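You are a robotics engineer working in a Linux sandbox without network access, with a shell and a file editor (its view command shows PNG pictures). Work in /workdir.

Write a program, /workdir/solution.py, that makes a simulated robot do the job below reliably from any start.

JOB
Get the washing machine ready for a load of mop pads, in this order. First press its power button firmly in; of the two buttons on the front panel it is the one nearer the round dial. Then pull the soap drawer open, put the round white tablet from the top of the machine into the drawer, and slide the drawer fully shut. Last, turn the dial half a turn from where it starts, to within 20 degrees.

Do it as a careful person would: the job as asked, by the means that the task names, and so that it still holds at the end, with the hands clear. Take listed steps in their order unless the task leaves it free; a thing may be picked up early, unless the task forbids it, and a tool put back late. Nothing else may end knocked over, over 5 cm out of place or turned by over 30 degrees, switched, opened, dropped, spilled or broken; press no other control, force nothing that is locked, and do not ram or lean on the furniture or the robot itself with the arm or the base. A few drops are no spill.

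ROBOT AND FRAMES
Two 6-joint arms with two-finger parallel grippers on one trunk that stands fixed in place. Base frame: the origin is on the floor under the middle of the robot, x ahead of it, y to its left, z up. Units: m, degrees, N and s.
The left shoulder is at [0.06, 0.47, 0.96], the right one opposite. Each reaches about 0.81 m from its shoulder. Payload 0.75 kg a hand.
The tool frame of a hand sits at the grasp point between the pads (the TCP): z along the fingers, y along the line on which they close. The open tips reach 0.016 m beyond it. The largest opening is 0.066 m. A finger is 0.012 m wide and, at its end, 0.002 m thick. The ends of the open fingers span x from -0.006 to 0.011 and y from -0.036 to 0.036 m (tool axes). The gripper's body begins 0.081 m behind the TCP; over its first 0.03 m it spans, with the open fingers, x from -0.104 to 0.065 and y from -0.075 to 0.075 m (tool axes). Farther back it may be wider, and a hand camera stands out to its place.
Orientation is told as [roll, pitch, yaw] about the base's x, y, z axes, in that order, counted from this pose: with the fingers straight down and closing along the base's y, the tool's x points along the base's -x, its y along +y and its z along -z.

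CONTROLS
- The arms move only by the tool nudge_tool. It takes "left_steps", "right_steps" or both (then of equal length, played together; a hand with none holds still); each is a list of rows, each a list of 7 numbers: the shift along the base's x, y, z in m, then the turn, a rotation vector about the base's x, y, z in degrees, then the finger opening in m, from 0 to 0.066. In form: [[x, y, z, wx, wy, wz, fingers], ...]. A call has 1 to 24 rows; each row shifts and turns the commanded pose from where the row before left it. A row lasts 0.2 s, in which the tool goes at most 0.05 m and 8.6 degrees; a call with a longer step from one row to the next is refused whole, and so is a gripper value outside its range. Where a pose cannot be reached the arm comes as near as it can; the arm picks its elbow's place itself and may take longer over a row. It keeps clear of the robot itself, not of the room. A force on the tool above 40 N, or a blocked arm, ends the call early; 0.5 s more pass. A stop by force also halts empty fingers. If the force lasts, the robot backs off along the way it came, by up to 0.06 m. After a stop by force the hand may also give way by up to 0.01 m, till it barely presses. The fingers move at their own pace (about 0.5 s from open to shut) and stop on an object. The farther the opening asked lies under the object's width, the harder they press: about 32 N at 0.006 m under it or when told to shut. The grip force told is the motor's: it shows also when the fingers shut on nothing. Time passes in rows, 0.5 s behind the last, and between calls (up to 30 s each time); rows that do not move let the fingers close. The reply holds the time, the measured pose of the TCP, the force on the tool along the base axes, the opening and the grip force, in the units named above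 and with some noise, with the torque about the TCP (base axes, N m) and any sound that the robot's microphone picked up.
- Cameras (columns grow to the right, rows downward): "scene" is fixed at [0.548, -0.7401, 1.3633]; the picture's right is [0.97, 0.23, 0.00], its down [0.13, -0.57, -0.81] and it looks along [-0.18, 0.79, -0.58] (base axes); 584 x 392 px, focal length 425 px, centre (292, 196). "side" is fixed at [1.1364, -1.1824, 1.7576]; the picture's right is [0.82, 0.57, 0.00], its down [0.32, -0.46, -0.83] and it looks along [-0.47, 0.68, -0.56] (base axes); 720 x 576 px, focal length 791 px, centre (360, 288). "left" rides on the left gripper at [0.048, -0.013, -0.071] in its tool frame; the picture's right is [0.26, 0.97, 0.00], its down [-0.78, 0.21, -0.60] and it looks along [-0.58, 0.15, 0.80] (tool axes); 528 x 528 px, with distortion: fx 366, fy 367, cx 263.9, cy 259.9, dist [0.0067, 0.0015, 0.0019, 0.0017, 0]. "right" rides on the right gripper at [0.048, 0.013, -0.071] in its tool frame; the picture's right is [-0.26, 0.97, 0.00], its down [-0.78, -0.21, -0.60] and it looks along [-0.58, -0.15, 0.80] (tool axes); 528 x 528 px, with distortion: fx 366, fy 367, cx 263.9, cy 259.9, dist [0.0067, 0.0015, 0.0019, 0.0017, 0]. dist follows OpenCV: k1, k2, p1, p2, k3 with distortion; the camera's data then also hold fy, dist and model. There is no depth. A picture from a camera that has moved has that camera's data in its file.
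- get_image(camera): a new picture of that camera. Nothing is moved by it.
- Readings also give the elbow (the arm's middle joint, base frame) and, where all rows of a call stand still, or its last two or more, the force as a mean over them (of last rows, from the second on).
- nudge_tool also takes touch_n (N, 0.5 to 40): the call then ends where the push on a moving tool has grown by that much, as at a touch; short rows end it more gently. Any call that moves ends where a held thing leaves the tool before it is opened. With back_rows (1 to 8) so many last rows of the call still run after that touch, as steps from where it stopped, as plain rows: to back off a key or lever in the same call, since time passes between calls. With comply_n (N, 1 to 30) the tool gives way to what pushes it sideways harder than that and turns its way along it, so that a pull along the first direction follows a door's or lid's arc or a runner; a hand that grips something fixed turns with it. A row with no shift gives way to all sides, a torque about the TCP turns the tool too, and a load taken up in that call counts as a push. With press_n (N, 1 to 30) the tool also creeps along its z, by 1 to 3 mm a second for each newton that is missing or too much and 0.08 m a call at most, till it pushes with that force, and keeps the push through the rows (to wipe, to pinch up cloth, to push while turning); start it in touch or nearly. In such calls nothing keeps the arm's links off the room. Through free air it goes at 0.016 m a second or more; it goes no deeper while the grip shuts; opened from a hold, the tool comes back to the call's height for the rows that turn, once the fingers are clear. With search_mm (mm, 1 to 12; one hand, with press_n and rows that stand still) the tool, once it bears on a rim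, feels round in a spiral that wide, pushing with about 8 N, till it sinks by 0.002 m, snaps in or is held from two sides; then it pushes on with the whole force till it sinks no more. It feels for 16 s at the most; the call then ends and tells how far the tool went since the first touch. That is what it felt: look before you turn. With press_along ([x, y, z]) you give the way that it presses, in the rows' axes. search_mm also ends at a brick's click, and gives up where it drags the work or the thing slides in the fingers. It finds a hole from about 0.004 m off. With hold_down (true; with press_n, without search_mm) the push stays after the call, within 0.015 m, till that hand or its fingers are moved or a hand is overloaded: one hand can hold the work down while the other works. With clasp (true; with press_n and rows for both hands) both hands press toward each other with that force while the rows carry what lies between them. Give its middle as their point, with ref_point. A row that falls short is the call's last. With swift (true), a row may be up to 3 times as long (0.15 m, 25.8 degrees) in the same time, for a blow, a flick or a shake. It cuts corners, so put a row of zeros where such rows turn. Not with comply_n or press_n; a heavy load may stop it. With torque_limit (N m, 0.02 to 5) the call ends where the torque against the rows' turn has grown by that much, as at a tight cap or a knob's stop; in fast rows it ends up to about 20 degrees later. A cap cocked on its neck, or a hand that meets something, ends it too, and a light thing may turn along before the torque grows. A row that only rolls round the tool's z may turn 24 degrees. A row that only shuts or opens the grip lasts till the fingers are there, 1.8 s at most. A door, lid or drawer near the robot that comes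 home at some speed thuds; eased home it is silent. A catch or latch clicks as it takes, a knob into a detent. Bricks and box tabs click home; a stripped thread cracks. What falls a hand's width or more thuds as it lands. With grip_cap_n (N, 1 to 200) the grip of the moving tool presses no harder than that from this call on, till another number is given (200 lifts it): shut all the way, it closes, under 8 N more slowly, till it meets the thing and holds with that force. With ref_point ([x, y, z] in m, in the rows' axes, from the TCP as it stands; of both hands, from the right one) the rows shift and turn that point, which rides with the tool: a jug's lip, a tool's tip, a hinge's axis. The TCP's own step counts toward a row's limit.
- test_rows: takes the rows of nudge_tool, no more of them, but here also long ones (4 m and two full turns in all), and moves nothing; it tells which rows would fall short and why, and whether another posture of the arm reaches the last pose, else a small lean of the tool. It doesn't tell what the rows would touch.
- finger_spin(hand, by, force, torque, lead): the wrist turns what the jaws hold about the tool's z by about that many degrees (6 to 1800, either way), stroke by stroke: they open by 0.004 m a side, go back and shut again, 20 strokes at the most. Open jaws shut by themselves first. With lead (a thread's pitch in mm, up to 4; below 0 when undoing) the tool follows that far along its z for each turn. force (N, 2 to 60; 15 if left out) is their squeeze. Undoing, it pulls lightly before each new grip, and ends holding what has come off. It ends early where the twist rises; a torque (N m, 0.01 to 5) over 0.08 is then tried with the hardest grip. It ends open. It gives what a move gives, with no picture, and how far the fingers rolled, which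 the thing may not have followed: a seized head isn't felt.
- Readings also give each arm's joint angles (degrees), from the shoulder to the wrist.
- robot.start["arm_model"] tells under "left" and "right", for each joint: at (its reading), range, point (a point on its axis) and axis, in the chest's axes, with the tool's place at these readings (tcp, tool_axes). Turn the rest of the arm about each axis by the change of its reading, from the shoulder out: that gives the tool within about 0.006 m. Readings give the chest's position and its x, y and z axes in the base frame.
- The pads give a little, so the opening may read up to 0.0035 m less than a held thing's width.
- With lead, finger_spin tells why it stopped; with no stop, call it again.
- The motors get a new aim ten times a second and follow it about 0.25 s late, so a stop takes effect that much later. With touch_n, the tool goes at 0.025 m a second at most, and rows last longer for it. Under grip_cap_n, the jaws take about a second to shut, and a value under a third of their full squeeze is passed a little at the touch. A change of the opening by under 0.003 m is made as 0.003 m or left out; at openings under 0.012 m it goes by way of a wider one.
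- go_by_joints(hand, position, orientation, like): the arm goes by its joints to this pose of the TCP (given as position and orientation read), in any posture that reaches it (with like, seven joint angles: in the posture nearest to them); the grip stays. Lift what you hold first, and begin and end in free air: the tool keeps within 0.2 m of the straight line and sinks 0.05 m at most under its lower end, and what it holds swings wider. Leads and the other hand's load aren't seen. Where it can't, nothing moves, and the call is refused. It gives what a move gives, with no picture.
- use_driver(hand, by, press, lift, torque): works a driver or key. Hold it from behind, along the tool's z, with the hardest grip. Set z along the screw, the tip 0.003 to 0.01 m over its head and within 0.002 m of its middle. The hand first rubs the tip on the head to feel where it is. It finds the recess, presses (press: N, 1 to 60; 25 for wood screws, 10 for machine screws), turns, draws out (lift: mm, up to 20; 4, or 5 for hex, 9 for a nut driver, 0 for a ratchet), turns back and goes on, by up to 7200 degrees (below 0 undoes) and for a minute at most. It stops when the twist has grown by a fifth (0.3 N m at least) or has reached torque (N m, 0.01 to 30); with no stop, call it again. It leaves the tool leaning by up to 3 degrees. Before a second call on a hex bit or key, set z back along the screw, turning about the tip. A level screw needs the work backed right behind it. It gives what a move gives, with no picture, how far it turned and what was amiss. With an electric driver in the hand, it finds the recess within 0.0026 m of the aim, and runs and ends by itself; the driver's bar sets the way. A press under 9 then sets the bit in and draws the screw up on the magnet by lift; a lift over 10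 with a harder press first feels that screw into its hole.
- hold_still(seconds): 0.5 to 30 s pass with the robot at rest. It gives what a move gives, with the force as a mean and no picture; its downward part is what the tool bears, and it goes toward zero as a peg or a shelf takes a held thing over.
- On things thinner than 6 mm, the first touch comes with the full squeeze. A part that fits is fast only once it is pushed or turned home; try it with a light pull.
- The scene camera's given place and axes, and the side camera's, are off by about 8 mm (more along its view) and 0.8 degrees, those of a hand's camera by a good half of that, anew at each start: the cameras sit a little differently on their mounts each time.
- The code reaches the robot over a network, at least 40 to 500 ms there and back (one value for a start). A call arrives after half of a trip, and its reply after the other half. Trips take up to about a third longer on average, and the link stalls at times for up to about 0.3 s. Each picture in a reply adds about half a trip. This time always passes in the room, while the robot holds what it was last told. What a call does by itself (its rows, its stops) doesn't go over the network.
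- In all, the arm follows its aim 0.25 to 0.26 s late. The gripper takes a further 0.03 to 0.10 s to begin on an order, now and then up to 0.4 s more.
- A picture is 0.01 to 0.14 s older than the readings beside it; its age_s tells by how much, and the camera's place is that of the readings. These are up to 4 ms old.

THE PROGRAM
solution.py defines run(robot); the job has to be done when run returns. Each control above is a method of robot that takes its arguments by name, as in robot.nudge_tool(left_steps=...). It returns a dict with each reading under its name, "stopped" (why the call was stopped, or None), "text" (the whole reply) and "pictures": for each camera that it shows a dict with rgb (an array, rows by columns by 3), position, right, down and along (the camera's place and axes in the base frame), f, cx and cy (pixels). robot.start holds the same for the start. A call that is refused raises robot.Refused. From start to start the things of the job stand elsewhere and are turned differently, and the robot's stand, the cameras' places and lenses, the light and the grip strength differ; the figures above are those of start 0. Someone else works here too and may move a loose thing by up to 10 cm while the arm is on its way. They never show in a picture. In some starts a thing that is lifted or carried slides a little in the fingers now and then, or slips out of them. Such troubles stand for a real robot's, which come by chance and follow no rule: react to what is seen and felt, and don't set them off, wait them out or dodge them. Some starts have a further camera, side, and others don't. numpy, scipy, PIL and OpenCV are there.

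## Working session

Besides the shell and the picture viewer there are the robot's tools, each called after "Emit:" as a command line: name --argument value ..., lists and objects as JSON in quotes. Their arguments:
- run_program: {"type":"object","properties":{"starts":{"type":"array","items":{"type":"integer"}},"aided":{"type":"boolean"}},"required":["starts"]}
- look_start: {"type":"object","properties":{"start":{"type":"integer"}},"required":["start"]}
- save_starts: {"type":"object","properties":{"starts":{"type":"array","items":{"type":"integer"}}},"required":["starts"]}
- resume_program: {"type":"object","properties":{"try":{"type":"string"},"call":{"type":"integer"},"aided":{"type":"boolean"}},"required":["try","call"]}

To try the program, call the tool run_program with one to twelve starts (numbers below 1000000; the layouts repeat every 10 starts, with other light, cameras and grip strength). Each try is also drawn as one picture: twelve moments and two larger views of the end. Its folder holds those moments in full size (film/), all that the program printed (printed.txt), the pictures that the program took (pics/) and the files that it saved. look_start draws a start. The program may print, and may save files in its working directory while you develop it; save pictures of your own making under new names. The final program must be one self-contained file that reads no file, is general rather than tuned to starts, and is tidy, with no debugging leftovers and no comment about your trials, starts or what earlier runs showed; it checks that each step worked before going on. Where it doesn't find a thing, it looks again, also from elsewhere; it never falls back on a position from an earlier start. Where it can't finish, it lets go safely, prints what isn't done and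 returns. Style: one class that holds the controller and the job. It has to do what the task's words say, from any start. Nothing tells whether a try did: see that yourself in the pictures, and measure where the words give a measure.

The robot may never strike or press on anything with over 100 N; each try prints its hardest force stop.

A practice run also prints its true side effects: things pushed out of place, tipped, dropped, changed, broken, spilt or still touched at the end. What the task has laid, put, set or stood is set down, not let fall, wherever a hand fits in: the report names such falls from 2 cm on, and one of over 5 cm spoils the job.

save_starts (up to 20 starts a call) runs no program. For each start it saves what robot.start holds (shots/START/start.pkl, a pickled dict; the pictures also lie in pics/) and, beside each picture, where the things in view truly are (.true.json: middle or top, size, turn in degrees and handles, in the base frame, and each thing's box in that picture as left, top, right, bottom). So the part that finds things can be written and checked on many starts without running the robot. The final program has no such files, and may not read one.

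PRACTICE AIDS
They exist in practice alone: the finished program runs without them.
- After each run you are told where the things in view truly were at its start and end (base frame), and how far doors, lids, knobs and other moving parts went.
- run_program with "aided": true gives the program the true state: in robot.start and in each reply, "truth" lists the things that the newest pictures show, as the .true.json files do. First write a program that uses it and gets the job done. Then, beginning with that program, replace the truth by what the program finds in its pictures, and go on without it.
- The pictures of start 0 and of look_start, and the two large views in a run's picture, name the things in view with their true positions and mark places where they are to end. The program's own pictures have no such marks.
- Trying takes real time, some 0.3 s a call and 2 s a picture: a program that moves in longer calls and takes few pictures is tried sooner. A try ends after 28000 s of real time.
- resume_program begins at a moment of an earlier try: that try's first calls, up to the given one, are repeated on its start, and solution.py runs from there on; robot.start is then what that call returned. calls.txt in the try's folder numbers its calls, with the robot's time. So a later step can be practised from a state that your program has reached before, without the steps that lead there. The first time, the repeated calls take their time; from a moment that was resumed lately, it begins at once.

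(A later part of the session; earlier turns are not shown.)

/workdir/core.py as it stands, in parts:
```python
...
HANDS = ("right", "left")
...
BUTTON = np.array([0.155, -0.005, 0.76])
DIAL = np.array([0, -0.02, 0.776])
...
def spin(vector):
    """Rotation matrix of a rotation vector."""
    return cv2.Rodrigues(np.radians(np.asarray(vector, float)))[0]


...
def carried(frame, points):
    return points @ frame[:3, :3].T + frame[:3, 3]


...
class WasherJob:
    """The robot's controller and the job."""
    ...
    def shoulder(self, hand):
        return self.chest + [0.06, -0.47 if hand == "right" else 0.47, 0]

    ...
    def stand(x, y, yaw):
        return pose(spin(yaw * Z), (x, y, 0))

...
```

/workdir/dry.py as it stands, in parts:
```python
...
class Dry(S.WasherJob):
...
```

```bash
cd /workdir; cat > dry2.py <<'E'
from dry import *
from multiprocessing import Pool
jobs=[];names=[]
for head,xs,ys in ((45,(-.645,-.495,-.345),(-.266,-.316,-.366,-.416,-.466,-.516)),(0,(-.345,-.195,-.045,.105,.255),(-.516,-.566,-.616,-.666)),(-45,(.255,.405,.555),(-.316,-.366,-.416,-.466,-.516))):
    for x in xs:
        for y in ys:
            yaw=-90+head; R=spin(yaw*Z)[:2,:2]; p=-R@[x,y]
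            j=Dry((*p,yaw),(0,0),None,0)
            # a reachable tablet: nearest lid point to a shoulder
            c=[(np.hypot(*(carried(j.machine,np.array([tx,.06,.86]))-j.shoulder(h))[:2]),tx) for h in HANDS for tx in (.2,.1,0,-.1,-.2)]
            tx=min(c,key=lambda i:abs(i[0]-.66))[1]
            jobs.append(((*p,yaw),(tx,.06),None,0)); names.append((head,x,y))
for n,(ok,l) in zip(names,Pool(2).map(one,jobs,1)): print(n,l[l.index('tab'):].replace(' seed 0','')[:150])
E
export OMP_NUM_THREADS=1 OPENBLAS_NUM_THREADS=1; time python3 dry2.py
```

```text
(45, -0.645, -0.266) tab[0.   0.06]: ok strokes 1 calls 64 route 0.2s vias 3 cpu 1 
(45, -0.645, -0.316) tab[-0.2   0.06]: ok strokes 1 calls 62 route 1.3s vias 3 cpu 3 
(45, -0.645, -0.366) tab[-0.2   0.06]: FAIL press_power: no arm can reach the power button strokes 0 calls 0 route 0.0s vias 0 cpu 0 
(45, -0.645, -0.416) tab[-0.2   0.06]: FAIL press_power: no arm can reach the power button strokes 0 calls 0 route 0.0s vias 0 cpu 0 
(45, -0.645, -0.466) tab[-0.2   0.06]: FAIL press_power: no arm can reach the power button strokes 0 calls 0 route 0.0s vias 0 cpu 0 
(45, -0.645, -0.516) tab[-0.2   0.06]: FAIL press_power: no arm can reach the power button strokes 0 calls 0 route 0.0s vias 0 cpu 0 
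(45, -0.495, -0.266) tab[0.1  0.06]: ok strokes 1 calls 61 route 0.7s vias 3 cpu 3 
(45, -0.495, -0.316) tab[-0.1   0.06]: ok strokes 1 calls 58 route 1.3s vias 3 cpu 4 
(45, -0.495, -0.366) tab[-0.1   0.06]: ok strokes 1 calls 61 route 1.2s vias 3 cpu 3 
(45, -0.495, -0.416) tab[-0.1   0.06]: FAIL press_power: no arm can reach the power button strokes 0 calls 0 route 0.0s vias 0 cpu 0 
(45, -0.495, -0.466) tab[-0.1   0.06]: FAIL press_power: no arm can reach the power button strokes 0 calls 0 route 0.0s vias 0 cpu 0 
(45, -0.495, -0.516) tab[-0.2   0.06]: FAIL press_power: no arm can reach the power button strokes 0 calls 0 route 0.0s vias 0 cpu 0 
(45, -0.345, -0.266) tab[-0.2   0.06]: FAIL open_drawer: no arm can reach the drawer's handle strokes 0 calls 9 route 0.1s vias 2 cpu 1 
(45, -0.345, -0.316) tab[0.   0.06]: FAIL open_drawer: no arm can reach the drawer's handle strokes 0 calls 8 route 0.0s vias 1 cpu 1 
(45, -0.345, -0.366) tab[0.   0.06]: ok strokes 1 calls 61 route 1.3s vias 4 cpu 4 
(45, -0.345, -0.416) tab[0.   0.06]: ok strokes 2 calls 69 route 1.4s vias 3 cpu 5 
(45, -0.345, -0.466) tab[0.   0.06]: FAIL press_power: no arm can reach the power button strokes 0 calls 0 route 0.0s vias 0 cpu 0 
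(45, -0.345, -0.516) tab[0.   0.06]: FAIL press_power: no arm can reach the power button strokes 0 calls 0 route 0.0s vias 0 cpu 0 
(0, -0.345, -0.516) tab[-0.2   0.06]: FAIL open_drawer: no arm can reach the drawer's handle strokes 0 calls 10 route 0.2s vias 3 cpu 1 
(0, -0.345, -0.566) tab[-0.2   0.06]: FAIL open_drawer: no arm can reach the drawer's handle strokes 0 calls 10 route 0.2s vias 3 cpu 1 
(0, -0.345, -0.616) tab[-0.1   0.06]: ok strokes 1 calls 61 route 1.0s vias 4 cpu 3 
(0, -0.345, -0.666) tab[0.1  0.06]: ok strokes 1 calls 61 route 1.2s vias 3 cpu 3 
(0, -0.195, -0.516) tab[-0.1   0.06]: FAIL open_drawer: no arm can reach the drawer's handle strokes 0 calls 8 route 0.0s vias 1 cpu 1 
(0, -0.195, -0.566) tab[-0.1   0.06]: FAIL open_drawer: no arm can reach the drawer's handle strokes 0 calls 8 route 0.0s vias 1 cpu 1 
(0, -0.195, -0.616) tab[0.   0.06]: FAIL load_tablet: no arm can reach a view of the drawer strokes 0 calls 50 route 0.6s vias 3 cpu 1 
(0, -0.195, -0.666) tab[0.2  0.06]: FAIL load_tablet: no arm can reach into the drawer strokes 0 calls 36 route 0.1s vias 2 cpu 1 
(0, -0.045, -0.516) tab[-0.1   0.06]: FAIL open_drawer: no arm can reach the drawer's handle strokes 0 calls 8 route 0.0s vias 1 cpu 1 
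(0, -0.045, -0.566) tab[0.1  0.06]: FAIL open_drawer: no arm can reach the drawer's handle strokes 0 calls 8 route 0.0s vias 1 cpu 1 
(0, -0.045, -0.616) tab[0.2  0.06]: ok strokes 4 calls 101 route 0.8s vias 3 cpu 4 
(0, -0.045, -0.666) tab[0.2  0.06]: ok strokes 7 calls 123 route 0.7s vias 2 cpu 15 
(0, 0.105, -0.516) tab[0.2  0.06]: FAIL open_drawer: no arm can reach the drawer's handle strokes 0 calls 8 route 0.0s vias 1 cpu 1 
(0, 0.105, -0.566) tab[0.   0.06]: FAIL open_drawer: no arm can reach the drawer's handle strokes 0 calls 8 route 0.0s vias 1 cpu 1 
(0, 0.105, -0.616) tab[-0.1   0.06]: ok strokes 3 calls 75 route 0.6s vias 2 cpu 3 
(0, 0.105, -0.666) tab[-0.2   0.06]: ok strokes 5 calls 95 route 0.3s vias 4 cpu 2 
(0, 0.255, -0.516) tab[0.2  0.06]: FAIL open_drawer: no arm can reach the drawer's handle strokes 0 calls 8 route 0.0s vias 1 cpu 1 
(0, 0.255, -0.566) tab[0.1  0.06]: ok strokes 1 calls 61 route 0.8s vias 3 cpu 4 
(0, 0.255, -0.616) tab[0.   0.06]: ok strokes 1 calls 59 route 0.7s vias 3 cpu 2 
(0, 0.255, -0.666) tab[-0.2   0.06]: FAIL open_drawer: no free way for the left arm strokes 0 calls 21 route 0.0s vias 1 cpu 2 
(-45, 0.255, -0.316) tab[-0.1   0.06]: ok strokes 2 calls 75 route 1.3s vias 4 cpu 4 
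(-45, 0.255, -0.366) tab[-0.1   0.06]: ok strokes 2 calls 72 route 1.1s vias 3 cpu 3 
(-45, 0.255, -0.416) tab[-0.1   0.06]: ok strokes 3 calls 80 route 1.3s vias 3 cpu 4 
(-45, 0.255, -0.466) tab[-0.1   0.06]: FAIL open_drawer: no arm can reach the drawer's handle strokes 0 calls 8 route 0.0s vias 1 cpu 0 
(-45, 0.255, -0.516) tab[-0.1   0.06]: FAIL open_drawer: no arm can reach the drawer's handle strokes 0 calls 8 route 0.0s vias 1 cpu 0 
(-45, 0.405, -0.316) tab[0.   0.06]: ok strokes 1 calls 63 route 1.2s vias 4 cpu 2 
(-45, 0.405, -0.366) tab[0.   0.06]: ok strokes 1 calls 63 route 0.3s vias 4 cpu 1 
(-45, 0.405, -0.416) tab[0.   0.06]: FAIL load_tablet: no arm can reach into the drawer strokes 0 calls 38 route 0.5s vias 3 cpu 1 
(-45, 0.405, -0.466) tab[0.1  0.06]: FAIL open_drawer: no arm can reach the drawer's handle strokes 0 calls 8 route 0.0s vias 1 cpu 0 
(-45, 0.405, -0.516) tab[0.1  0.06]: FAIL open_drawer: no arm can reach the drawer's handle strokes 0 calls 8 route 0.0s vias 1 cpu 0 
(-45, 0.555, -0.316) tab[0.2  0.06]: FAIL load_tablet: no arm can reach into the drawer strokes 0 calls 39 route 0.2s vias 3 cpu 1 
(-45, 0.555, -0.366) tab[0.2  0.06]: FAIL load_tablet: no arm can reach into the drawer strokes 0 calls 40 route 0.1s vias 3 cpu 1 
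(-45, 0.555, -0.416) tab[0.2  0.06]: FAIL open_drawer: no arm can reach the drawer's handle strokes 0 calls 8 route 0.0s vias 1 cpu 0 
(-45, 0.555, -0.466) tab[0.2  0.06]: FAIL open_drawer: no arm can reach the drawer's handle strokes 0 calls 9 route 0.1s vias 2 cpu 0 
(-45, 0.555, -0.516) tab[0.2  0.06]: FAIL open_drawer: no arm can reach the drawer's handle strokes 0 calls 9 route 0.1s vias 2 cpu 0 
real	0m47.516s
user	1m34.022s
sys	0m0.109s
```

```bash
cd /workdir; cat > dry2.py <<'E'
from dry import *
from multiprocessing import Pool
jobs=[];names=[]
for head in (45,30,15,0,-15,-30,-45):
    for x in np.arange(-.795,.8,.15):
        for y in np.arange(-.216,-.72,-.05):
            yaw=-90+head; R=spin(yaw*Z)[:2,:2]; p=-R@[x,y]
            M=S.WasherJob.stand(*p,yaw); sh=np.array([[.06,.47,.96],[.06,-.47,.96]])
            far=lambda q:np.linalg.norm(sh-carried(M,np.array(q)),axis=1).min()
            if max(far(DIAL),far(BUTTON),far((-.186,-.024,.754)),far((-.186,-.21,.754)),far((-.227,-.09,.75)))>.755: continue
            if carried(M,np.array([-.186,-.224,.75]))[0]<.33 or carried(M,np.array([(-.3,0,0),(.3,0,0),(-.3,-.2,0)]))[:,0].min()<.25: continue
            c=[(far((tx,.06,.86)),tx) for tx in (.2,.1,0,-.1,-.2)]
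            tx=min(c,key=lambda i:abs(i[0]-.68))[1]
            jobs.append(((*p,yaw),(tx,.06),None,0)); names.append((head,round(float(x),3),round(float(y),3)))
res=Pool(2).map(one,jobs,1)
for n,(ok,l) in zip(names,res):
    if ok!='ok' or "['" in l: print(n,l[l.index('tab'):].replace(' seed 0','').replace('no arm can reach','NR').split(' strokes')[0],l[l.index("['"):] if "['" in l else '')
print('ok:',[n for n,(ok,l) in zip(names,res) if ok=='ok'],len(res))
E
export OMP_NUM_THREADS=1 OPENBLAS_NUM_THREADS=1; time python3 dry2.py
```

```text
(15, -0.345, -0.616) tab[0.1  0.06]: FAIL load_tablet: NR a view of the drawer 
(15, -0.195, -0.566) tab[0.2  0.06]: FAIL open_drawer: NR the drawer's handle 
(0, -0.645, -0.666) tab[-0.1   0.06]: FAIL open_drawer: no free way for the right arm 
(0, -0.495, -0.566) tab[0.2  0.06]: FAIL open_drawer: NR the drawer's handle 
(0, -0.345, -0.566) tab[-0.2   0.06]: FAIL open_drawer: NR the drawer's handle 
(0, -0.345, -0.716) tab[0.1  0.06]: FAIL load_tablet: NR into the drawer 
(0, -0.195, -0.566) tab[-0.1   0.06]: FAIL open_drawer: NR the drawer's handle 
(0, -0.195, -0.616) tab[0.   0.06]: FAIL load_tablet: NR a view of the drawer 
(0, -0.045, -0.566) tab[0.1  0.06]: FAIL open_drawer: NR the drawer's handle 
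(0, 0.105, -0.566) tab[0.   0.06]: FAIL open_drawer: NR the drawer's handle 
(0, 0.255, -0.666) tab[-0.1   0.06]: FAIL open_drawer: no free way for the left arm 
(0, 0.555, -0.716) tab[0.1  0.06]: FAIL load_tablet: NR into the drawer 
(0, 0.705, -0.616) tab[0.   0.06]: FAIL load_tablet: NR into the drawer 
(0, 0.705, -0.666) tab[0.2  0.06]: FAIL load_tablet: NR into the drawer 
(-15, -0.195, -0.716) tab[-0.1   0.06]: FAIL load_tablet: NR a view of the drawer 
(-15, -0.045, -0.616) tab[-0.1   0.06]: FAIL load_tablet: NR into the drawer 
(-15, 0.555, -0.616) tab[0.1  0.06]: FAIL load_tablet: NR into the drawer 
(-15, 0.705, -0.466) tab[-0.1   0.06]: FAIL load_tablet: NR a view of the drawer 
(-15, 0.705, -0.516) tab[0.   0.06]: FAIL load_tablet: NR into the drawer 
(-30, -0.045, -0.566) tab[-0.2   0.06]: FAIL open_drawer: NR the drawer's handle 
(-30, -0.045, -0.716) tab[-0.1   0.06]: FAIL load_tablet: NR a view of the drawer 
(-30, 0.105, -0.566) tab[-0.1   0.06]: FAIL load_tablet: NR into the drawer 
(-30, 0.255, -0.516) tab[0.   0.06]: FAIL open_drawer: no free way for the left arm 
(-30, 0.255, -0.566) tab[0.1  0.06]: FAIL open_drawer: NR the drawer's handle 
(-30, 0.405, -0.366) tab[-0.2   0.06]: FAIL clear_hands: no free way for the left arm 
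(-30, 0.405, -0.516) tab[0.2  0.06]: FAIL load_tablet: NR into the drawer 
(-30, 0.555, -0.466) tab[0.1  0.06]: FAIL load_tablet: NR into the drawer 
(-30, 0.705, -0.316) tab[-0.1   0.06]: FAIL load_tablet: NR a view of the drawer 
(-30, 0.705, -0.366) tab[0.   0.06]: FAIL load_tablet: NR into the drawer 
(-45, 0.105, -0.666) tab[-0.2   0.06]: FAIL load_tablet: NR a view of the drawer 
(-45, 0.105, -0.716) tab[-0.1   0.06]: FAIL load_tablet: NR into the drawer 
(-45, 0.405, -0.416) tab[0.   0.06]: FAIL load_tablet: NR into the drawer 
(-45, 0.555, -0.316) tab[0.1  0.06]: FAIL load_tablet: NR into the drawer 
(-45, 0.705, -0.216) tab[0.   0.06]: FAIL load_tablet: NR into the drawer 
ok: [(45, -0.645, -0.266), (45, -0.195, -0.716), (30, -0.795, -0.266), (30, -0.795, -0.316), (30, -0.645, -0.366), (30, -0.645, -0.416), (30, -0.495, -0.466), (30, -0.495, -0.516), (30, -0.345, -0.516), (30, -0.045, -0.716), (15, -0.795, -0.416), (15, -0.795, -0.466), (15, -0.645, -0.466), (15, -0.645, -0.516), (15, -0.645, -0.566), (15, -0.495, -0.516), (15, -0.495, -0.566), (15, -0.495, -0.616), (15, -0.345, -0.566), (15, -0.195, -0.616), (15, -0.045, -0.616), (15, 0.105, -0.666), (15, 0.105, -0.716), (15, 0.255, -0.716), (0, -0.795, -0.566), (0, -0.645, -0.566), (0, -0.645, -0.616), (0, -0.495, -0.616), (0, -0.495, -0.666), (0, -0.495, -0.716), (0, -0.345, -0.616), (0, -0.345, -0.666), (0, -0.045, -0.616), (0, -0.045, -0.666), (0, 0.105, -0.616), (0, 0.255, -0.566), (0, 0.255, -0.616), (0, 0.405, -0.566), (0, 0.405, -0.616), (0, 0.405, -0.666), (0, 0.405, -0.716), (0, 0.555, -0.566), (0, 0.555, -0.616), (0, 0.555, -0.666), (0, 0.705, -0.566), (-15, -0.645, -0.716), (-15, -0.495, -0.666), (-15, -0.495, -0.716), (-15, -0.345, -0.616), (-15, -0.345, -0.666), (-15, -0.345, -0.716), (-15, -0.195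, -0.616), (-15, -0.195, -0.666), (-15, -0.045, -0.566), (-15, 0.105, -0.516), (-15, 0.105, -0.566), (-15, 0.105, -0.616), (-15, 0.255, -0.466), (-15, 0.255, -0.516), (-15, 0.255, -0.566), (-15, 0.255, -0.616), (-15, 0.405, -0.416), (-15, 0.405, -0.466), (-15, 0.405, -0.516), (-15, 0.405, -0.566), (-15, 0.405, -0.616), (-15, 0.555, -0.416), (-15, 0.555, -0.466), (-15, 0.555, -0.516), (-15, 0.555, -0.566), (-15, 0.705, -0.366), (-15, 0.705, -0.416), (-30, -0.345, -0.716), (-30, -0.195, -0.616), (-30, -0.195, -0.666), (-30, -0.195, -0.716), (-30, -0.045, -0.616), (-30, -0.045, -0.666), (-30, 0.105, -0.466), (-30, 0.105, -0.516), (-30, 0.255, -0.366), (-30, 0.255, -0.416), (-30, 0.255, -0.466), (-30, 0.405, -0.266), (-30, 0.405, -0.316), (-30, 0.405, -0.416), (-30, 0.405, -0.466), (-30, 0.555, -0.216), (-30, 0.555, -0.266), (-30, 0.555, -0.316), (-30, 0.555, -0.366), (-30, 0.555, -0.416), (-30, 0.705, -0.216), (-30, 0.705, -0.266), (-45, -0.045, -0.716), (-45, 0.105, -0.566), (-45, 0.105, -0.616), (-45, 0.255, -0.416), (-45, 0.405, -0.266), (-45, 0.405, -0.316), (-45, 0.405, -0.366), (-45, 0.555, -0.216), (-45, 0.555, -0.266)] 137
real	2m56.548s
user	5m50.277s
sys	0m0.130s
```

```bash
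cd /workdir && ls && wc -l src/*.py && cat build.sh && cat src/a_head.py
```

```text
a.txt
b.txt
ba2.py
body.py
build.sh
cam.py
core.py
crops.py
det.py
dry.py
dry2.py
ds
ds.py
e1.py
e2.py
e3.py
e4.py
ed.py
fake.py
fing.py
fr.py
fr2.py
kin.py
lib.py
mba.py
mont.py
mp.pkl
ov.py
ovm.py
pics
raw.py
rm.py
rp.py
runs
shots
smoke.py
sn.py
solution.py
src
src_v1
start0
t1.py
t2.py
t3.py
t_find.py
t_plan.py
tips0.py
tr.py
trk.py
zoom.py
  128 src/a_head.py
  381 src/b_kin.py
  297 src/c_see.py
  242 src/d_find.py
  168 src/debug.py
  436 src/e_job.py
   34 src/tour.py
    3 src/z_end.py
 1689 total
cd /workdir; cat src/a_head.py src/b_kin.py src/c_see.py src/d_find.py src/e_job.py src/z_end.py > core.py
if [ "$1" = final ]; then cp core.py solution.py; else cat core.py src/debug.py > solution.py; fi
"""Ready a washing machine: power on, tablet into the soap drawer, dial half a turn.

The arms' readings are only roughly true, so each hand finds its own place by fitting the
machine's edges to its camera's pictures just before it touches anything.

Poses are 4x4 matrices. Unless said otherwise they are in the machine's frame: the origin is on
the floor under the dial, x runs to the right along the front panel, y into the machine, z up.
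Lengths are in metres and angles in degrees.
"""
from contextlib import suppress
from itertools import product
from math import acos, atan2, cos, hypot, radians, sin
from types import SimpleNamespace as Bag

import cv2
import numpy as np
from scipy.spatial.transform import Rotation

X, Y, Z = np.eye(3)
HANDS = ("right", "left")

# The arms and grippers.
JOINT_LOW = np.array([-175, -104, 2, -175, -105, -175])
JOINT_HIGH = np.array([175, 70, 178, 175, 126, 175])
LINK, ELBOW_OFFSET, HAND_LENGTH = 0.3, 0.0596, 0.1997
PARKED = np.array([0.0, -15, 95, 0, 90, 0])
SWEEP = np.array([3, 3, 2, 1, 1, 0.6])  # how far each joint moves the hand, compared with the others
FINGERS_DOWN = np.diag([-1.0, 1, -1])
OPEN = 0.066
TIP = np.array([0.003, 0, 0.016])
PADS = np.array([0.003, 0, 0.009])
BODY_BALLS = np.array([(0, y, -0.087, 0.018) for y in np.linspace(-0.06, 0.06, 7)]
                      + [(0.05, y, -0.085, 0.018) for y in (-0.015, 0.015)]
                      + [(-0.08, 0, -0.113, 0.033), (-0.04, 0, -0.12, 0.025)]
                      + [(0, 0, z, 0.038) for z in (-0.125, -0.16, -0.2)])
FINGER_HULL = np.array([(8, 0, 16), (-2.2, 0, 16), (8, 2, 16), (16.5, 20, -26), (16.5, 4, -26), (-26, 6, -48),
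                        (-26, 28, -48), (28, 6, -48), (28, 28, -48), (-20, 7, -65), (-20, 28, -65),
                        (15, 7, -65), (15, 28, -65)]) / 1000
# How far an arm may be from its readings (six joints, then a shift) and how that drifts in a long move.
ARM_ERROR = np.array([0.7, 0.7, 0.8, 2.8, 2.6, 2.8, 0.005, 0.005, 0.004])
ARM_DRIFT = np.array([0.3, 0.3, 0.4, 0.7, 0.7, 0.7, 0.0015, 0.0015, 0.0015])

# The machine and the tablet.
HALF_WIDTH, DEPTH, LID = 0.3, 0.552, 0.85
LID_CORNERS = (-HALF_WIDTH, 0), (HALF_WIDTH, DEPTH)
LID_LOW, BODY_TOP = 0.8294, 0.7257
PANEL_Y, PANEL_LEFT, PANEL_LOW, PANEL_TOP = 0.005, -0.0762, 0.7284, 0.8263
DISPLAY = np.array([(0.1301, 0, 0.7816), (0.2773, 0, 0.7816), (0.2773, 0, 0.812), (0.1301, 0, 0.812)])
BUTTON = np.array([0.155, -0.005, 0.76])
DIAL = np.array([0, -0.02, 0.776])
DIAL_WIDTH, DIAL_CAP_RADIUS, DIAL_RANGE = 0.0515, 0.0208, 315
DRAWER_X, DRAWER_Y, DRAWER_TOP = (-0.293, -0.08), (-0.0009, 0.0157), 0.8247
HANDLE_X, HANDLE_Y, HANDLE_Z, HANDLE_HEIGHT = (-0.243, -0.129), -0.0245, 0.754, 0.023
TUB_WALLS, TUB_RIM = (-0.2729, -0.1857, -0.1414, -0.099), 0.814
TUB_X, TUB_FLOOR = -0.227, 0.741
TABLET_RADIUS, TABLET_HEIGHT = 0.02, 0.02

DIRECTIONS = 16  # edges in pictures are sorted into so many directions


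def spin(vector):
    """Rotation matrix of a rotation vector."""
    return cv2.Rodrigues(np.radians(np.asarray(vector, float)))[0]


def spin_of(matrix):
    """Rotation vector of a rotation matrix."""
    return Rotation.from_matrix(matrix[:3, :3]).as_rotvec(degrees=True)


def pose(rotation=np.eye(3), place=(0, 0, 0)):
    result = np.eye(4)
    result[:3, :3], result[:3, 3] = rotation, place
    return result


def shifted(start, shift):
    return pose(place=shift) @ start


def backed(start, distance):
    """The pose drawn back along its own z."""
    return start @ pose(place=-distance * Z)


def offset(start, change):
    """The pose turned in place by change[:3] and shifted by change[3:]."""
    return pose(spin(change[:3]) @ start[:3, :3], start[:3, 3] + change[3:])


def difference(start, end):
    """The change for which offset(start, change) is end."""
    return np.r_[spin_of(end[:3, :3] @ start[:3, :3].T), end[:3, 3] - start[:3, 3]]


def line(start, end, step, turn):
    """Poses on the straight way from start (left out) to end."""
    change = difference(start, end)
    count = int(max(np.linalg.norm(change[:3]) / turn, np.linalg.norm(change[3:]) / step)) + 1
    return [offset(start, change * k / count) for k in range(1, count + 1)]


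def carried(frame, points):
    return points @ frame[:3, :3].T + frame[:3, 3]


def attitude(yaw, pitch, roll):
    """Tool axes. With all zero the fingers point into the machine, the camera under them."""
    return spin(yaw * Z) @ spin(-pitch * X) @ np.column_stack([-Z, -X, Y]) @ spin(roll * Z)


class WasherJob:
    """The robot's controller and the job."""

    def __init__(self, robot):
        self.robot = robot
        self.reading = robot.start
        self.random = np.random.default_rng(0)
        self.chest = np.array(robot.start["chest position"])
        self.machine = np.eye(4)  # its pose in the base frame
        self.drawer = 0.0         # how far it is out
        self.tablet = None        # its middle, while it is known to lie on the lid
        self.tray = None          # its low and high corner
        self.arms = {hand: Bag(aim=self.joints(hand), bias=np.zeros(6), opening=OPEN, held=None,
                               error=np.zeros(9), doubt=np.diag(ARM_ERROR ** 2), mount=None, given_mount=None)
                     for hand in HANDS}
```

```bash
cd /workdir && cat src/b_kin.py
```

```text
    # ---- Kinematics ----

    def joints(self, hand):
        return np.delete(np.array(self.reading[hand + "_joint angles"], float), 2)

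    def width(self, hand):
        return self.reading[hand + "_gripper_width"]

    def shoulder(self, hand):
        return self.chest + [0.06, -0.47 if hand == "right" else 0.47, 0]

    def read_pose(self, hand):
        """The tool's pose in the base frame, as the motors tell it."""
        turn = Rotation.from_euler("xyz", self.reading[hand + "_orientation"], degrees=True)
        return pose(turn.as_matrix() @ FINGERS_DOWN, self.reading[hand + "_position"])

    def links(self, hand, q):
        """Elbow, wrist and tool pose in the base frame."""
        side = 1 if hand == "right" else -1
        base = spin(side * q[0] * Z)
        upper, lower = base @ spin(q[1] * Y), base @ spin((q[1] + q[2]) * Y)
        elbow = self.shoulder(hand) + upper @ [ELBOW_OFFSET, 0, LINK]
        wrist = elbow + LINK * lower[:, 2]
        tool = lower @ spin(side * q[3] * Z) @ spin(q[4] * Y) @ spin(side * q[5] * Z)
        return elbow, wrist, pose(tool, wrist + HAND_LENGTH * tool[:, 2])

    def forward(self, hand, q):
        return self.links(hand, q)[2]

    def solve(self, hand, goal, bend):
        """Readings that put the tool at goal, the wrist bent to the given side; None if too far."""
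        side, error = 1 if hand == "right" else -1, self.arms[hand].error
        tool = self.machine @ goal
        x, y, z = tool[:3, 3] - HAND_LENGTH * tool[:3, 2] - self.shoulder(hand) - error[6:]
        upper, kink = hypot(LINK, ELBOW_OFFSET), atan2(ELBOW_OFFSET, LINK)
        stretch = (x * x + y * y + z * z - upper ** 2 - LINK ** 2) / (2 * upper * LINK)
        if abs(stretch) >= 1:
            return None
        fold = acos(stretch)
        lean = atan2(hypot(x, y), z) - atan2(LINK * sin(fold), upper + LINK * stretch) - kink
        heading, lean, fold = np.degrees([atan2(y, x), lean, fold + kink])
        rest = (spin(heading * Z) @ spin((lean + fold) * Y)).T @ tool[:3, :3]
        wrist = np.degrees([side * atan2(bend * rest[1, 2], bend * rest[0, 2]),
                            bend * acos(np.clip(rest[2, 2], -1, 1)),
                            side * atan2(bend * rest[2, 1], -bend * rest[2, 0])])
        return np.r_[side * heading, lean, fold, wrist] - error[:6]

    def true_pose(self, hand, read=None, error=None):
        """Where the tool is believed to be: its read pose with the arm's error put right."""
        q = self.joints(hand)
        read = self.read_pose(hand) if read is None else read
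        error = self.arms[hand].error if error is None else error
        change = self.forward(hand, q + error[:6]) @ np.linalg.inv(self.forward(hand, q))
        return np.linalg.inv(self.machine) @ shifted(change @ read, error[6:])

    # ---- Planning ----

    def obstacles(self, out):
        """Boxes (middles, half sizes) round the machine, its drawer that far out, and the things on it."""
        boxes = [(-HALF_WIDTH, 0, 0, HALF_WIDTH, DEPTH, LID),
                 (-0.24, -0.07, 0.2, 0.24, 0, 0.677),                   # door
                 (-0.027, -0.024, 0.749, 0.027, 0, 0.803),              # dial
                 (-0.298, -out, 0.728, -0.079, 0.02 - out, 0.826),      # drawer's front
                 (-0.245, -0.026 - out, 0.743, -0.127, -out, 0.767),    # its handle
                 (-0.275, -out, 0.735, -0.097, 0.02, 0.815),            # its tub
                 (-2, DEPTH + 0.05, 0, 2, 2, 2.5)]                      # wall
        if self.tray is not None:
            boxes.append((*self.tray[0], LID, *self.tray[1], LID + 0.026))
        if self.tablet is not None:
            boxes.append((*(self.tablet[:2] - 0.02), LID, *(self.tablet[:2] + 0.02), LID + 0.02))
        boxes = np.array(boxes)
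        return (boxes[:, :3] + boxes[:, 3:]) / 2, (boxes[:, 3:] - boxes[:, :3]) / 2

    def balls(self, hand, q, fingers=True):
        """Middles (base frame) and radii of balls that cover the forearm and the hand."""
        arm = self.arms[hand]
        elbow, wrist, tool = self.links(hand, q + arm.error[:6])
        balls = [BODY_BALLS]
        if fingers:
            balls += [[(0.003, side * (arm.opening / 2 + y), z, radius)] for side in (-1, 1)
                      for y, z, radius in ((0, 0.01, 0.007), (0.008, -0.015, 0.012), (0.015, -0.05, 0.022))]
        if fingers and arm.held is not None:
            balls.append([(0.003, 0, 0.005, TABLET_RADIUS)])
        balls = np.vstack(balls)
        places = np.vstack([carried(tool, balls[:, :3]), np.linspace(wrist, elbow, 8)])
        return places + arm.error[6:], np.r_[balls[:, 3], np.full(8, 0.038)]

    def surroundings(self, hand, other_parked=False, out=None):
        """What an arm has to keep clear of; out is the drawer's place, if not the present one."""
        other = self.other(hand)
        places, radii = self.balls(other, PARKED if other_parked else self.joints(other))
        posts = np.array([self.shoulder(hand), self.shoulder(other)]
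                         + [self.chest + [-0.1, 0, z] for z in np.arange(-0.1, 0.8, 0.07)])
        return Bag(boxes=self.obstacles(self.drawer if out is None else out), frame=np.linalg.inv(self.machine),
                   places=np.vstack([places, posts]), radii=np.r_[radii + 0.02, np.full(len(posts), 0.07)])

    def gaps(self, hand, q, world, fingers=True):
        """How far each of an arm's balls is from the nearest obstacle."""
        places, radii = self.balls(hand, q, fingers)

        def to_boxes(points, middles, halves):
            outside = np.abs(points[:, None] - middles) - halves
            return (np.linalg.norm(np.maximum(outside, 0), axis=2) + np.minimum(outside.max(2), 0)).min(1)

        beam = to_boxes(places, self.chest + [[0, 0, -0.16]], np.array([[0.172, 0.61, 0.035]]))
        robot = (np.linalg.norm(places[:, None] - world.places, axis=2) - world.radii).min(1)
        things = to_boxes(carried(world.frame, places), *world.boxes)
        return np.minimum(np.minimum(beam, robot), things) - radii

    def clearance(self, hand, q, world, fingers=True):
        return self.gaps(hand, q, world, fingers).min()

    @staticmethod
    def other(hand):
        return "left" if hand == "right" else "right"

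    def ease(self, hand, path, bend):
        """How well the joints suit a path of poses, from 0 (at a limit) to 1, and their angles."""
        angles = []
        for goal in path:
            angles.append(self.solve(hand, goal, bend))
            if angles[-1] is None:
                return -1, None
        q = np.array(angles)
        if np.abs(np.diff(q, axis=0)).max(initial=0) > 100:
            return -1, None
        room = np.minimum(q - JOINT_LOW, JOINT_HIGH - q).min(0) / [20, 5, 10, 14, 12, 14]
        return min(1, room.min(), (q[:, 2].min() - 20) / 22, (np.abs(q[:, 4]).min() - 6) / 14), q

    def best_of(self, options, bends=(1, -1), fingers=False, out=None):
        """The best of the options (hand, path, cost) by reach, clearance and cost; None if none will do."""
        worlds = {hand: self.surroundings(hand, True, out) for hand in HANDS}
        best = None
        for option, bend in product(sorted(options, key=lambda option: option.cost), bends):
            needed = max(0.15, best.worth + option.cost if best else 0)
            if needed >= 1:
                break
            ease, q = self.ease(option.hand, option.path, bend)
            if ease > needed:
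                room = min(self.clearance(option.hand, at, worlds[option.hand], fingers) for at in q)
                ease = min(ease, room / (0.04 if fingers else 0.016))
            if ease > needed:
                best = Bag(**vars(option), bend=bend, q=q, ease=ease, worth=ease - option.cost)
        return best

    def choose(self, options, what, **limits):
        plan = self.best_of(options, **limits)
        if plan is None:
            raise RuntimeError(f"no arm can reach {what}")
        return plan

    def route(self, hand, goal, direct=True):
        """Joint angles to pass through on a free way to goal, which is the last of them."""
        start, world = self.joints(hand), self.surroundings(hand)
        ends = [(end, self.clearance(hand, end, world)) for end in (start, goal)]

        def free_share(a, b):
            for share in np.linspace(0, 1, int(np.abs((b - a) * SWEEP).max() / 6) + 2):
                q = a + share * (b - a)
                needed = min(room - 0.004 + margin / 80 * np.abs(q - end).max() for end, room in ends)
                if self.clearance(hand, q, world) < min(margin, needed):
                    return 0.7 * share
            return 1

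        for margin in (0.05, 0.04, 0.03, 0.02):
            if direct and free_share(start, goal) == 1:
                return [goal]
            way = self.connect(start, goal, free_share)
            if way:
                while len(way) > 3:
                    spare = [k for k in range(1, len(way) - 1) if free_share(way[k - 1], way[k + 1]) == 1]
                    if not spare:
                        break
                    del way[spare[0]]
                return way[1:]
        raise RuntimeError(f"no free way for the {hand} arm")

    def connect(self, start, goal, free_share):
        """Grow a tree of free moves from each end toward random places, till both get to the same one."""
        trees = [[start]], [[goal]]
        for spread in np.linspace(0.2, 1.5, 400):
            lift = np.array([0, -30, 0, 0, 0, 0]) + self.random.normal(size=6) * [20, 15, 20, 25, 25, 20]
            via = np.clip(start + self.random.random() * (goal - start) + spread * lift, JOINT_LOW + 6, JOINT_HIGH - 6)
            via[2], shares = max(via[2], 35), []
            for tree in trees:
                way = min(tree, key=lambda way: np.linalg.norm((via - way[-1]) * SWEEP))
                shares.append(free_share(way[-1], via))
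                if shares[-1] > 0.1:
                    tree.append(way + [way[-1] + shares[-1] * (via - way[-1])])
            if min(shares) == 1:
                return trees[0][-1] + trees[1][-1][-2::-1]
        return None

    # ---- Motion ----

    def take(self, reply):
        """Keep a reply's readings. The more an arm has moved, the less its error is known."""
        before = {hand: self.joints(hand) for hand in HANDS}
        self.reading = reply
        for hand, arm in self.arms.items():
            travel = min(np.abs(self.joints(hand) - before[hand]).max() / 90, 1)
            arm.doubt = arm.doubt + np.diag(travel * ARM_DRIFT ** 2)

    def go_by_joints(self, hand, goal):
        """Go straight to these joint angles, in short legs. False if stopped on the way."""
        arm, start = self.arms[hand], self.joints(hand)
        legs = np.linspace(start, goal, int(np.abs((goal - start) / [40, 40, 40, 70, 70, 90]).max()) + 2)
        arm.bias = np.zeros(6)
        for q in [q for q in legs[1:-1] if abs(q[4]) > 5] + [goal]:
            aim = np.clip(q - np.where(goal > start, *self.lag(hand, q)), JOINT_LOW, JOINT_HIGH)
            tool = self.forward(hand, aim)
            angles = Rotation.from_matrix(tool[:3, :3] @ FINGERS_DOWN).as_euler("xyz", degrees=True)
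            self.take(self.robot.go_by_joints(hand=hand, position=tool[:3, 3].tolist(),
                                              orientation=angles.tolist(), like=np.insert(aim, 2, 0).tolist()))
            if not self.arrived(hand, aim):
                return False
        return True

    def resting_aim(self, hand):
        """The aim with which the arm stays where it is, pushing nowhere."""
        q = self.joints(hand)
        return q - np.mean(self.lag(hand, q), axis=0)

    def arrived(self, hand, aim):
        """Note the arm's aim after a move. False if the move was cut short, which resets the aim."""
        short = self.reading["stopped"] or "out of reach" in self.reading["text"]
        self.arms[hand].aim = self.resting_aim(hand) if short else aim
        return not short

    def withdraw(self, hand):
        """Slide out of a tight place, step by step toward where there is more room."""
        world, bend, path = self.surroundings(hand), np.sign(self.joints(hand)[4]), [self.true_pose(hand)]
        steps = [0.012 * np.array(way) / np.linalg.norm(way) for way in product((-1, 0, 1), repeat=3) if any(way)]

        def crowding(tool):
            q = self.solve(hand, tool, bend)
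            if q is None or (q < JOINT_LOW + 1).any() or (q > JOINT_HIGH - 1).any():
                return np.inf
            return np.exp(-self.gaps(hand, q, world) / 0.008).sum()

        while len(path) < 20 and crowding(path[-1]) > 0.03:
            best = min((shifted(path[-1], step) for step in steps), key=crowding)
            if crowding(best) >= crowding(path[-1]):
                break
            path.append(best)
        if len(path) > 1:
            self.glide(hand, *path[1:])

    def travel(self, hand, goal):
        """Go through free air to these joint angles, by another way if the first does not work."""
        for attempt in range(4):
            self.withdraw(hand)
            try:
                if all(self.go_by_joints(hand, via) for via in self.route(hand, goal, attempt == 0)):
                    return
            except self.robot.Refused:
                continue
            if self.has_lost_tablet(hand):
                return
        raise RuntimeError(f"the {hand} arm cannot get through")

    def has_lost_tablet(self, hand):
        return self.arms[hand].held is not None and self.width(hand) < 0.015

    def park(self, hand):
        if np.abs(self.joints(hand) - PARKED).max() > 5:
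            self.travel(hand, PARKED)

    def go_to(self, plan):
        """Take the plan's hand to the start of its path, with the other one out of the way."""
        self.park(self.other(plan.hand))
        self.withdraw(plan.hand)
        if self.arms[plan.hand].held is None and self.width(plan.hand) < OPEN - 0.003:
            self.grip(plan.hand, OPEN)
        self.travel(plan.hand, plan.q[0])

    def close_in(self, plan):
        """Go to the path's first pose and then its second, looking at both."""
        self.go_to(plan)
        self.look(plan.hand)
        for _ in range(3):
            self.settle(plan.hand, plan.path[1])
            view = self.look(plan.hand)
            if np.linalg.norm(difference(self.true_pose(plan.hand), plan.path[1])[3:]) < 0.005:
                break
        return view

    def lag(self, hand, q):
        """How far each joint rests beyond its aim after a rising and after a falling move."""
        elbow = LINK * sin(radians(q[1])) + ELBOW_OFFSET * cos(radians(q[1]))
        wrist = elbow + LINK * sin(radians(q[1] + q[2]))
        rising = np.array([-0.16, 1.3 * elbow, 0, -0.14, -0.1, -0.08])
        falling = np.array([0.15, 0.8 + 1.9 * elbow + 2.9 * wrist, 0.78, 0, 0.34, 0.1])
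        return rising + self.arms[hand].bias, falling + self.arms[hand].bias

    def send(self, hand, aims):
        """Run rows through these aims (joint angles). False if the call was cut short."""
        arm, rows = self.arms[hand], []
        last = self.forward(hand, arm.aim)
        for aim in aims:
            for tool in line(last, self.forward(hand, aim), 0.04, 8):
                change, last = difference(last, tool), tool
                rows.append([*change[3:].tolist(), *change[:3].tolist(), arm.opening])
        for first in range(0, len(rows), 24):
            self.take(self.robot.nudge_tool(**{hand + "_steps": rows[first:first + 24]}))
            if not self.arrived(hand, aims[-1]):
                return False
        return True

    def glide(self, hand, *goals, step=0.015, free=True):
        """Move in straight lines through the goals, aiming past each joint's friction. False if cut short.

        A move that is free of contact also teaches the arm's bias.
        """
        arm, q, here = self.arms[hand], self.joints(hand), self.true_pose(hand)
        bend, aim, aims = np.sign(q[4]), arm.aim, []
        driven = np.zeros(6, bool)
        for goal in goals:
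            for tool in line(here, goal, step, 5):
                wanted = self.solve(hand, tool, bend)
                if wanted is None or np.abs(wanted - q).max() > 45:
                    return False
                rising, falling = self.lag(hand, wanted)
                moves = np.abs(wanted - q) > 0.1
                lag = np.where(wanted > q, rising, falling)
                if not aims:
                    aims.append(np.where(moves, q - lag, aim))
                aim = np.where(moves, wanted - lag, np.clip(aim, q - falling, q - rising))
                q, driven = np.where(moves, wanted, q), driven | moves
                aims.append(aim)
            here = goal
        done = self.send(hand, aims)
        if done and free:
            arm.bias = np.clip(arm.bias + 0.5 * driven * (self.joints(hand) - q), -1.5, 1.5)
        return done

    def settle(self, hand, goal, within=0.002):
        """Glide to a pose and correct what is left over."""
        for _ in range(4):
            if not self.glide(hand, goal):
                return False
            if np.linalg.norm(difference(self.true_pose(hand), goal)[3:]) < within:
                break
        return True

    def back_off(self, hand, *goals):
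        """Glide away from a touch, again if the force that is left of it stops the arm."""
        for goal in goals:
            for _ in range(3):
                if self.glide(hand, goal, step=0.01):
                    break

    def grip(self, hand, opening):
        """Set the fingers, again if that is cut short; returns the width they come to."""
        self.arms[hand].opening = opening
        for _ in range(3):
            if self.send(hand, [self.arms[hand].aim] * 2):
                break
        return self.width(hand)

    def let_go(self, hand, opening):
        """Take the strain off the arm, so that it does not spring, and open the fingers."""
        self.send(hand, [self.resting_aim(hand)])
        self.arms[hand].held = None
        self.grip(hand, opening)

    def press(self, hand, touch, beyond):
        """Creep in along y from just short of the touch pose, till the push is firmly above the friction."""
        def push():
            return -np.dot(self.reading[hand + "_contact_force"], self.machine[:3, 1])

        self.settle(hand, shifted(touch, -0.012 * Y), 0.003)
        depth, friction = -0.01, [push()]
        while depth < beyond and self.glide(hand, shifted(touch, depth * Y), free=False):
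            rise = push() - np.percentile(friction[:7], 65)
            strained = np.linalg.norm(self.reading[hand + "_contact_force"]) > 32
            if push() > 21 and rise > (4 if strained else 8):
                return
            friction.append(push())
            depth += 0.0012 if rise < 3 else 0.0006
```

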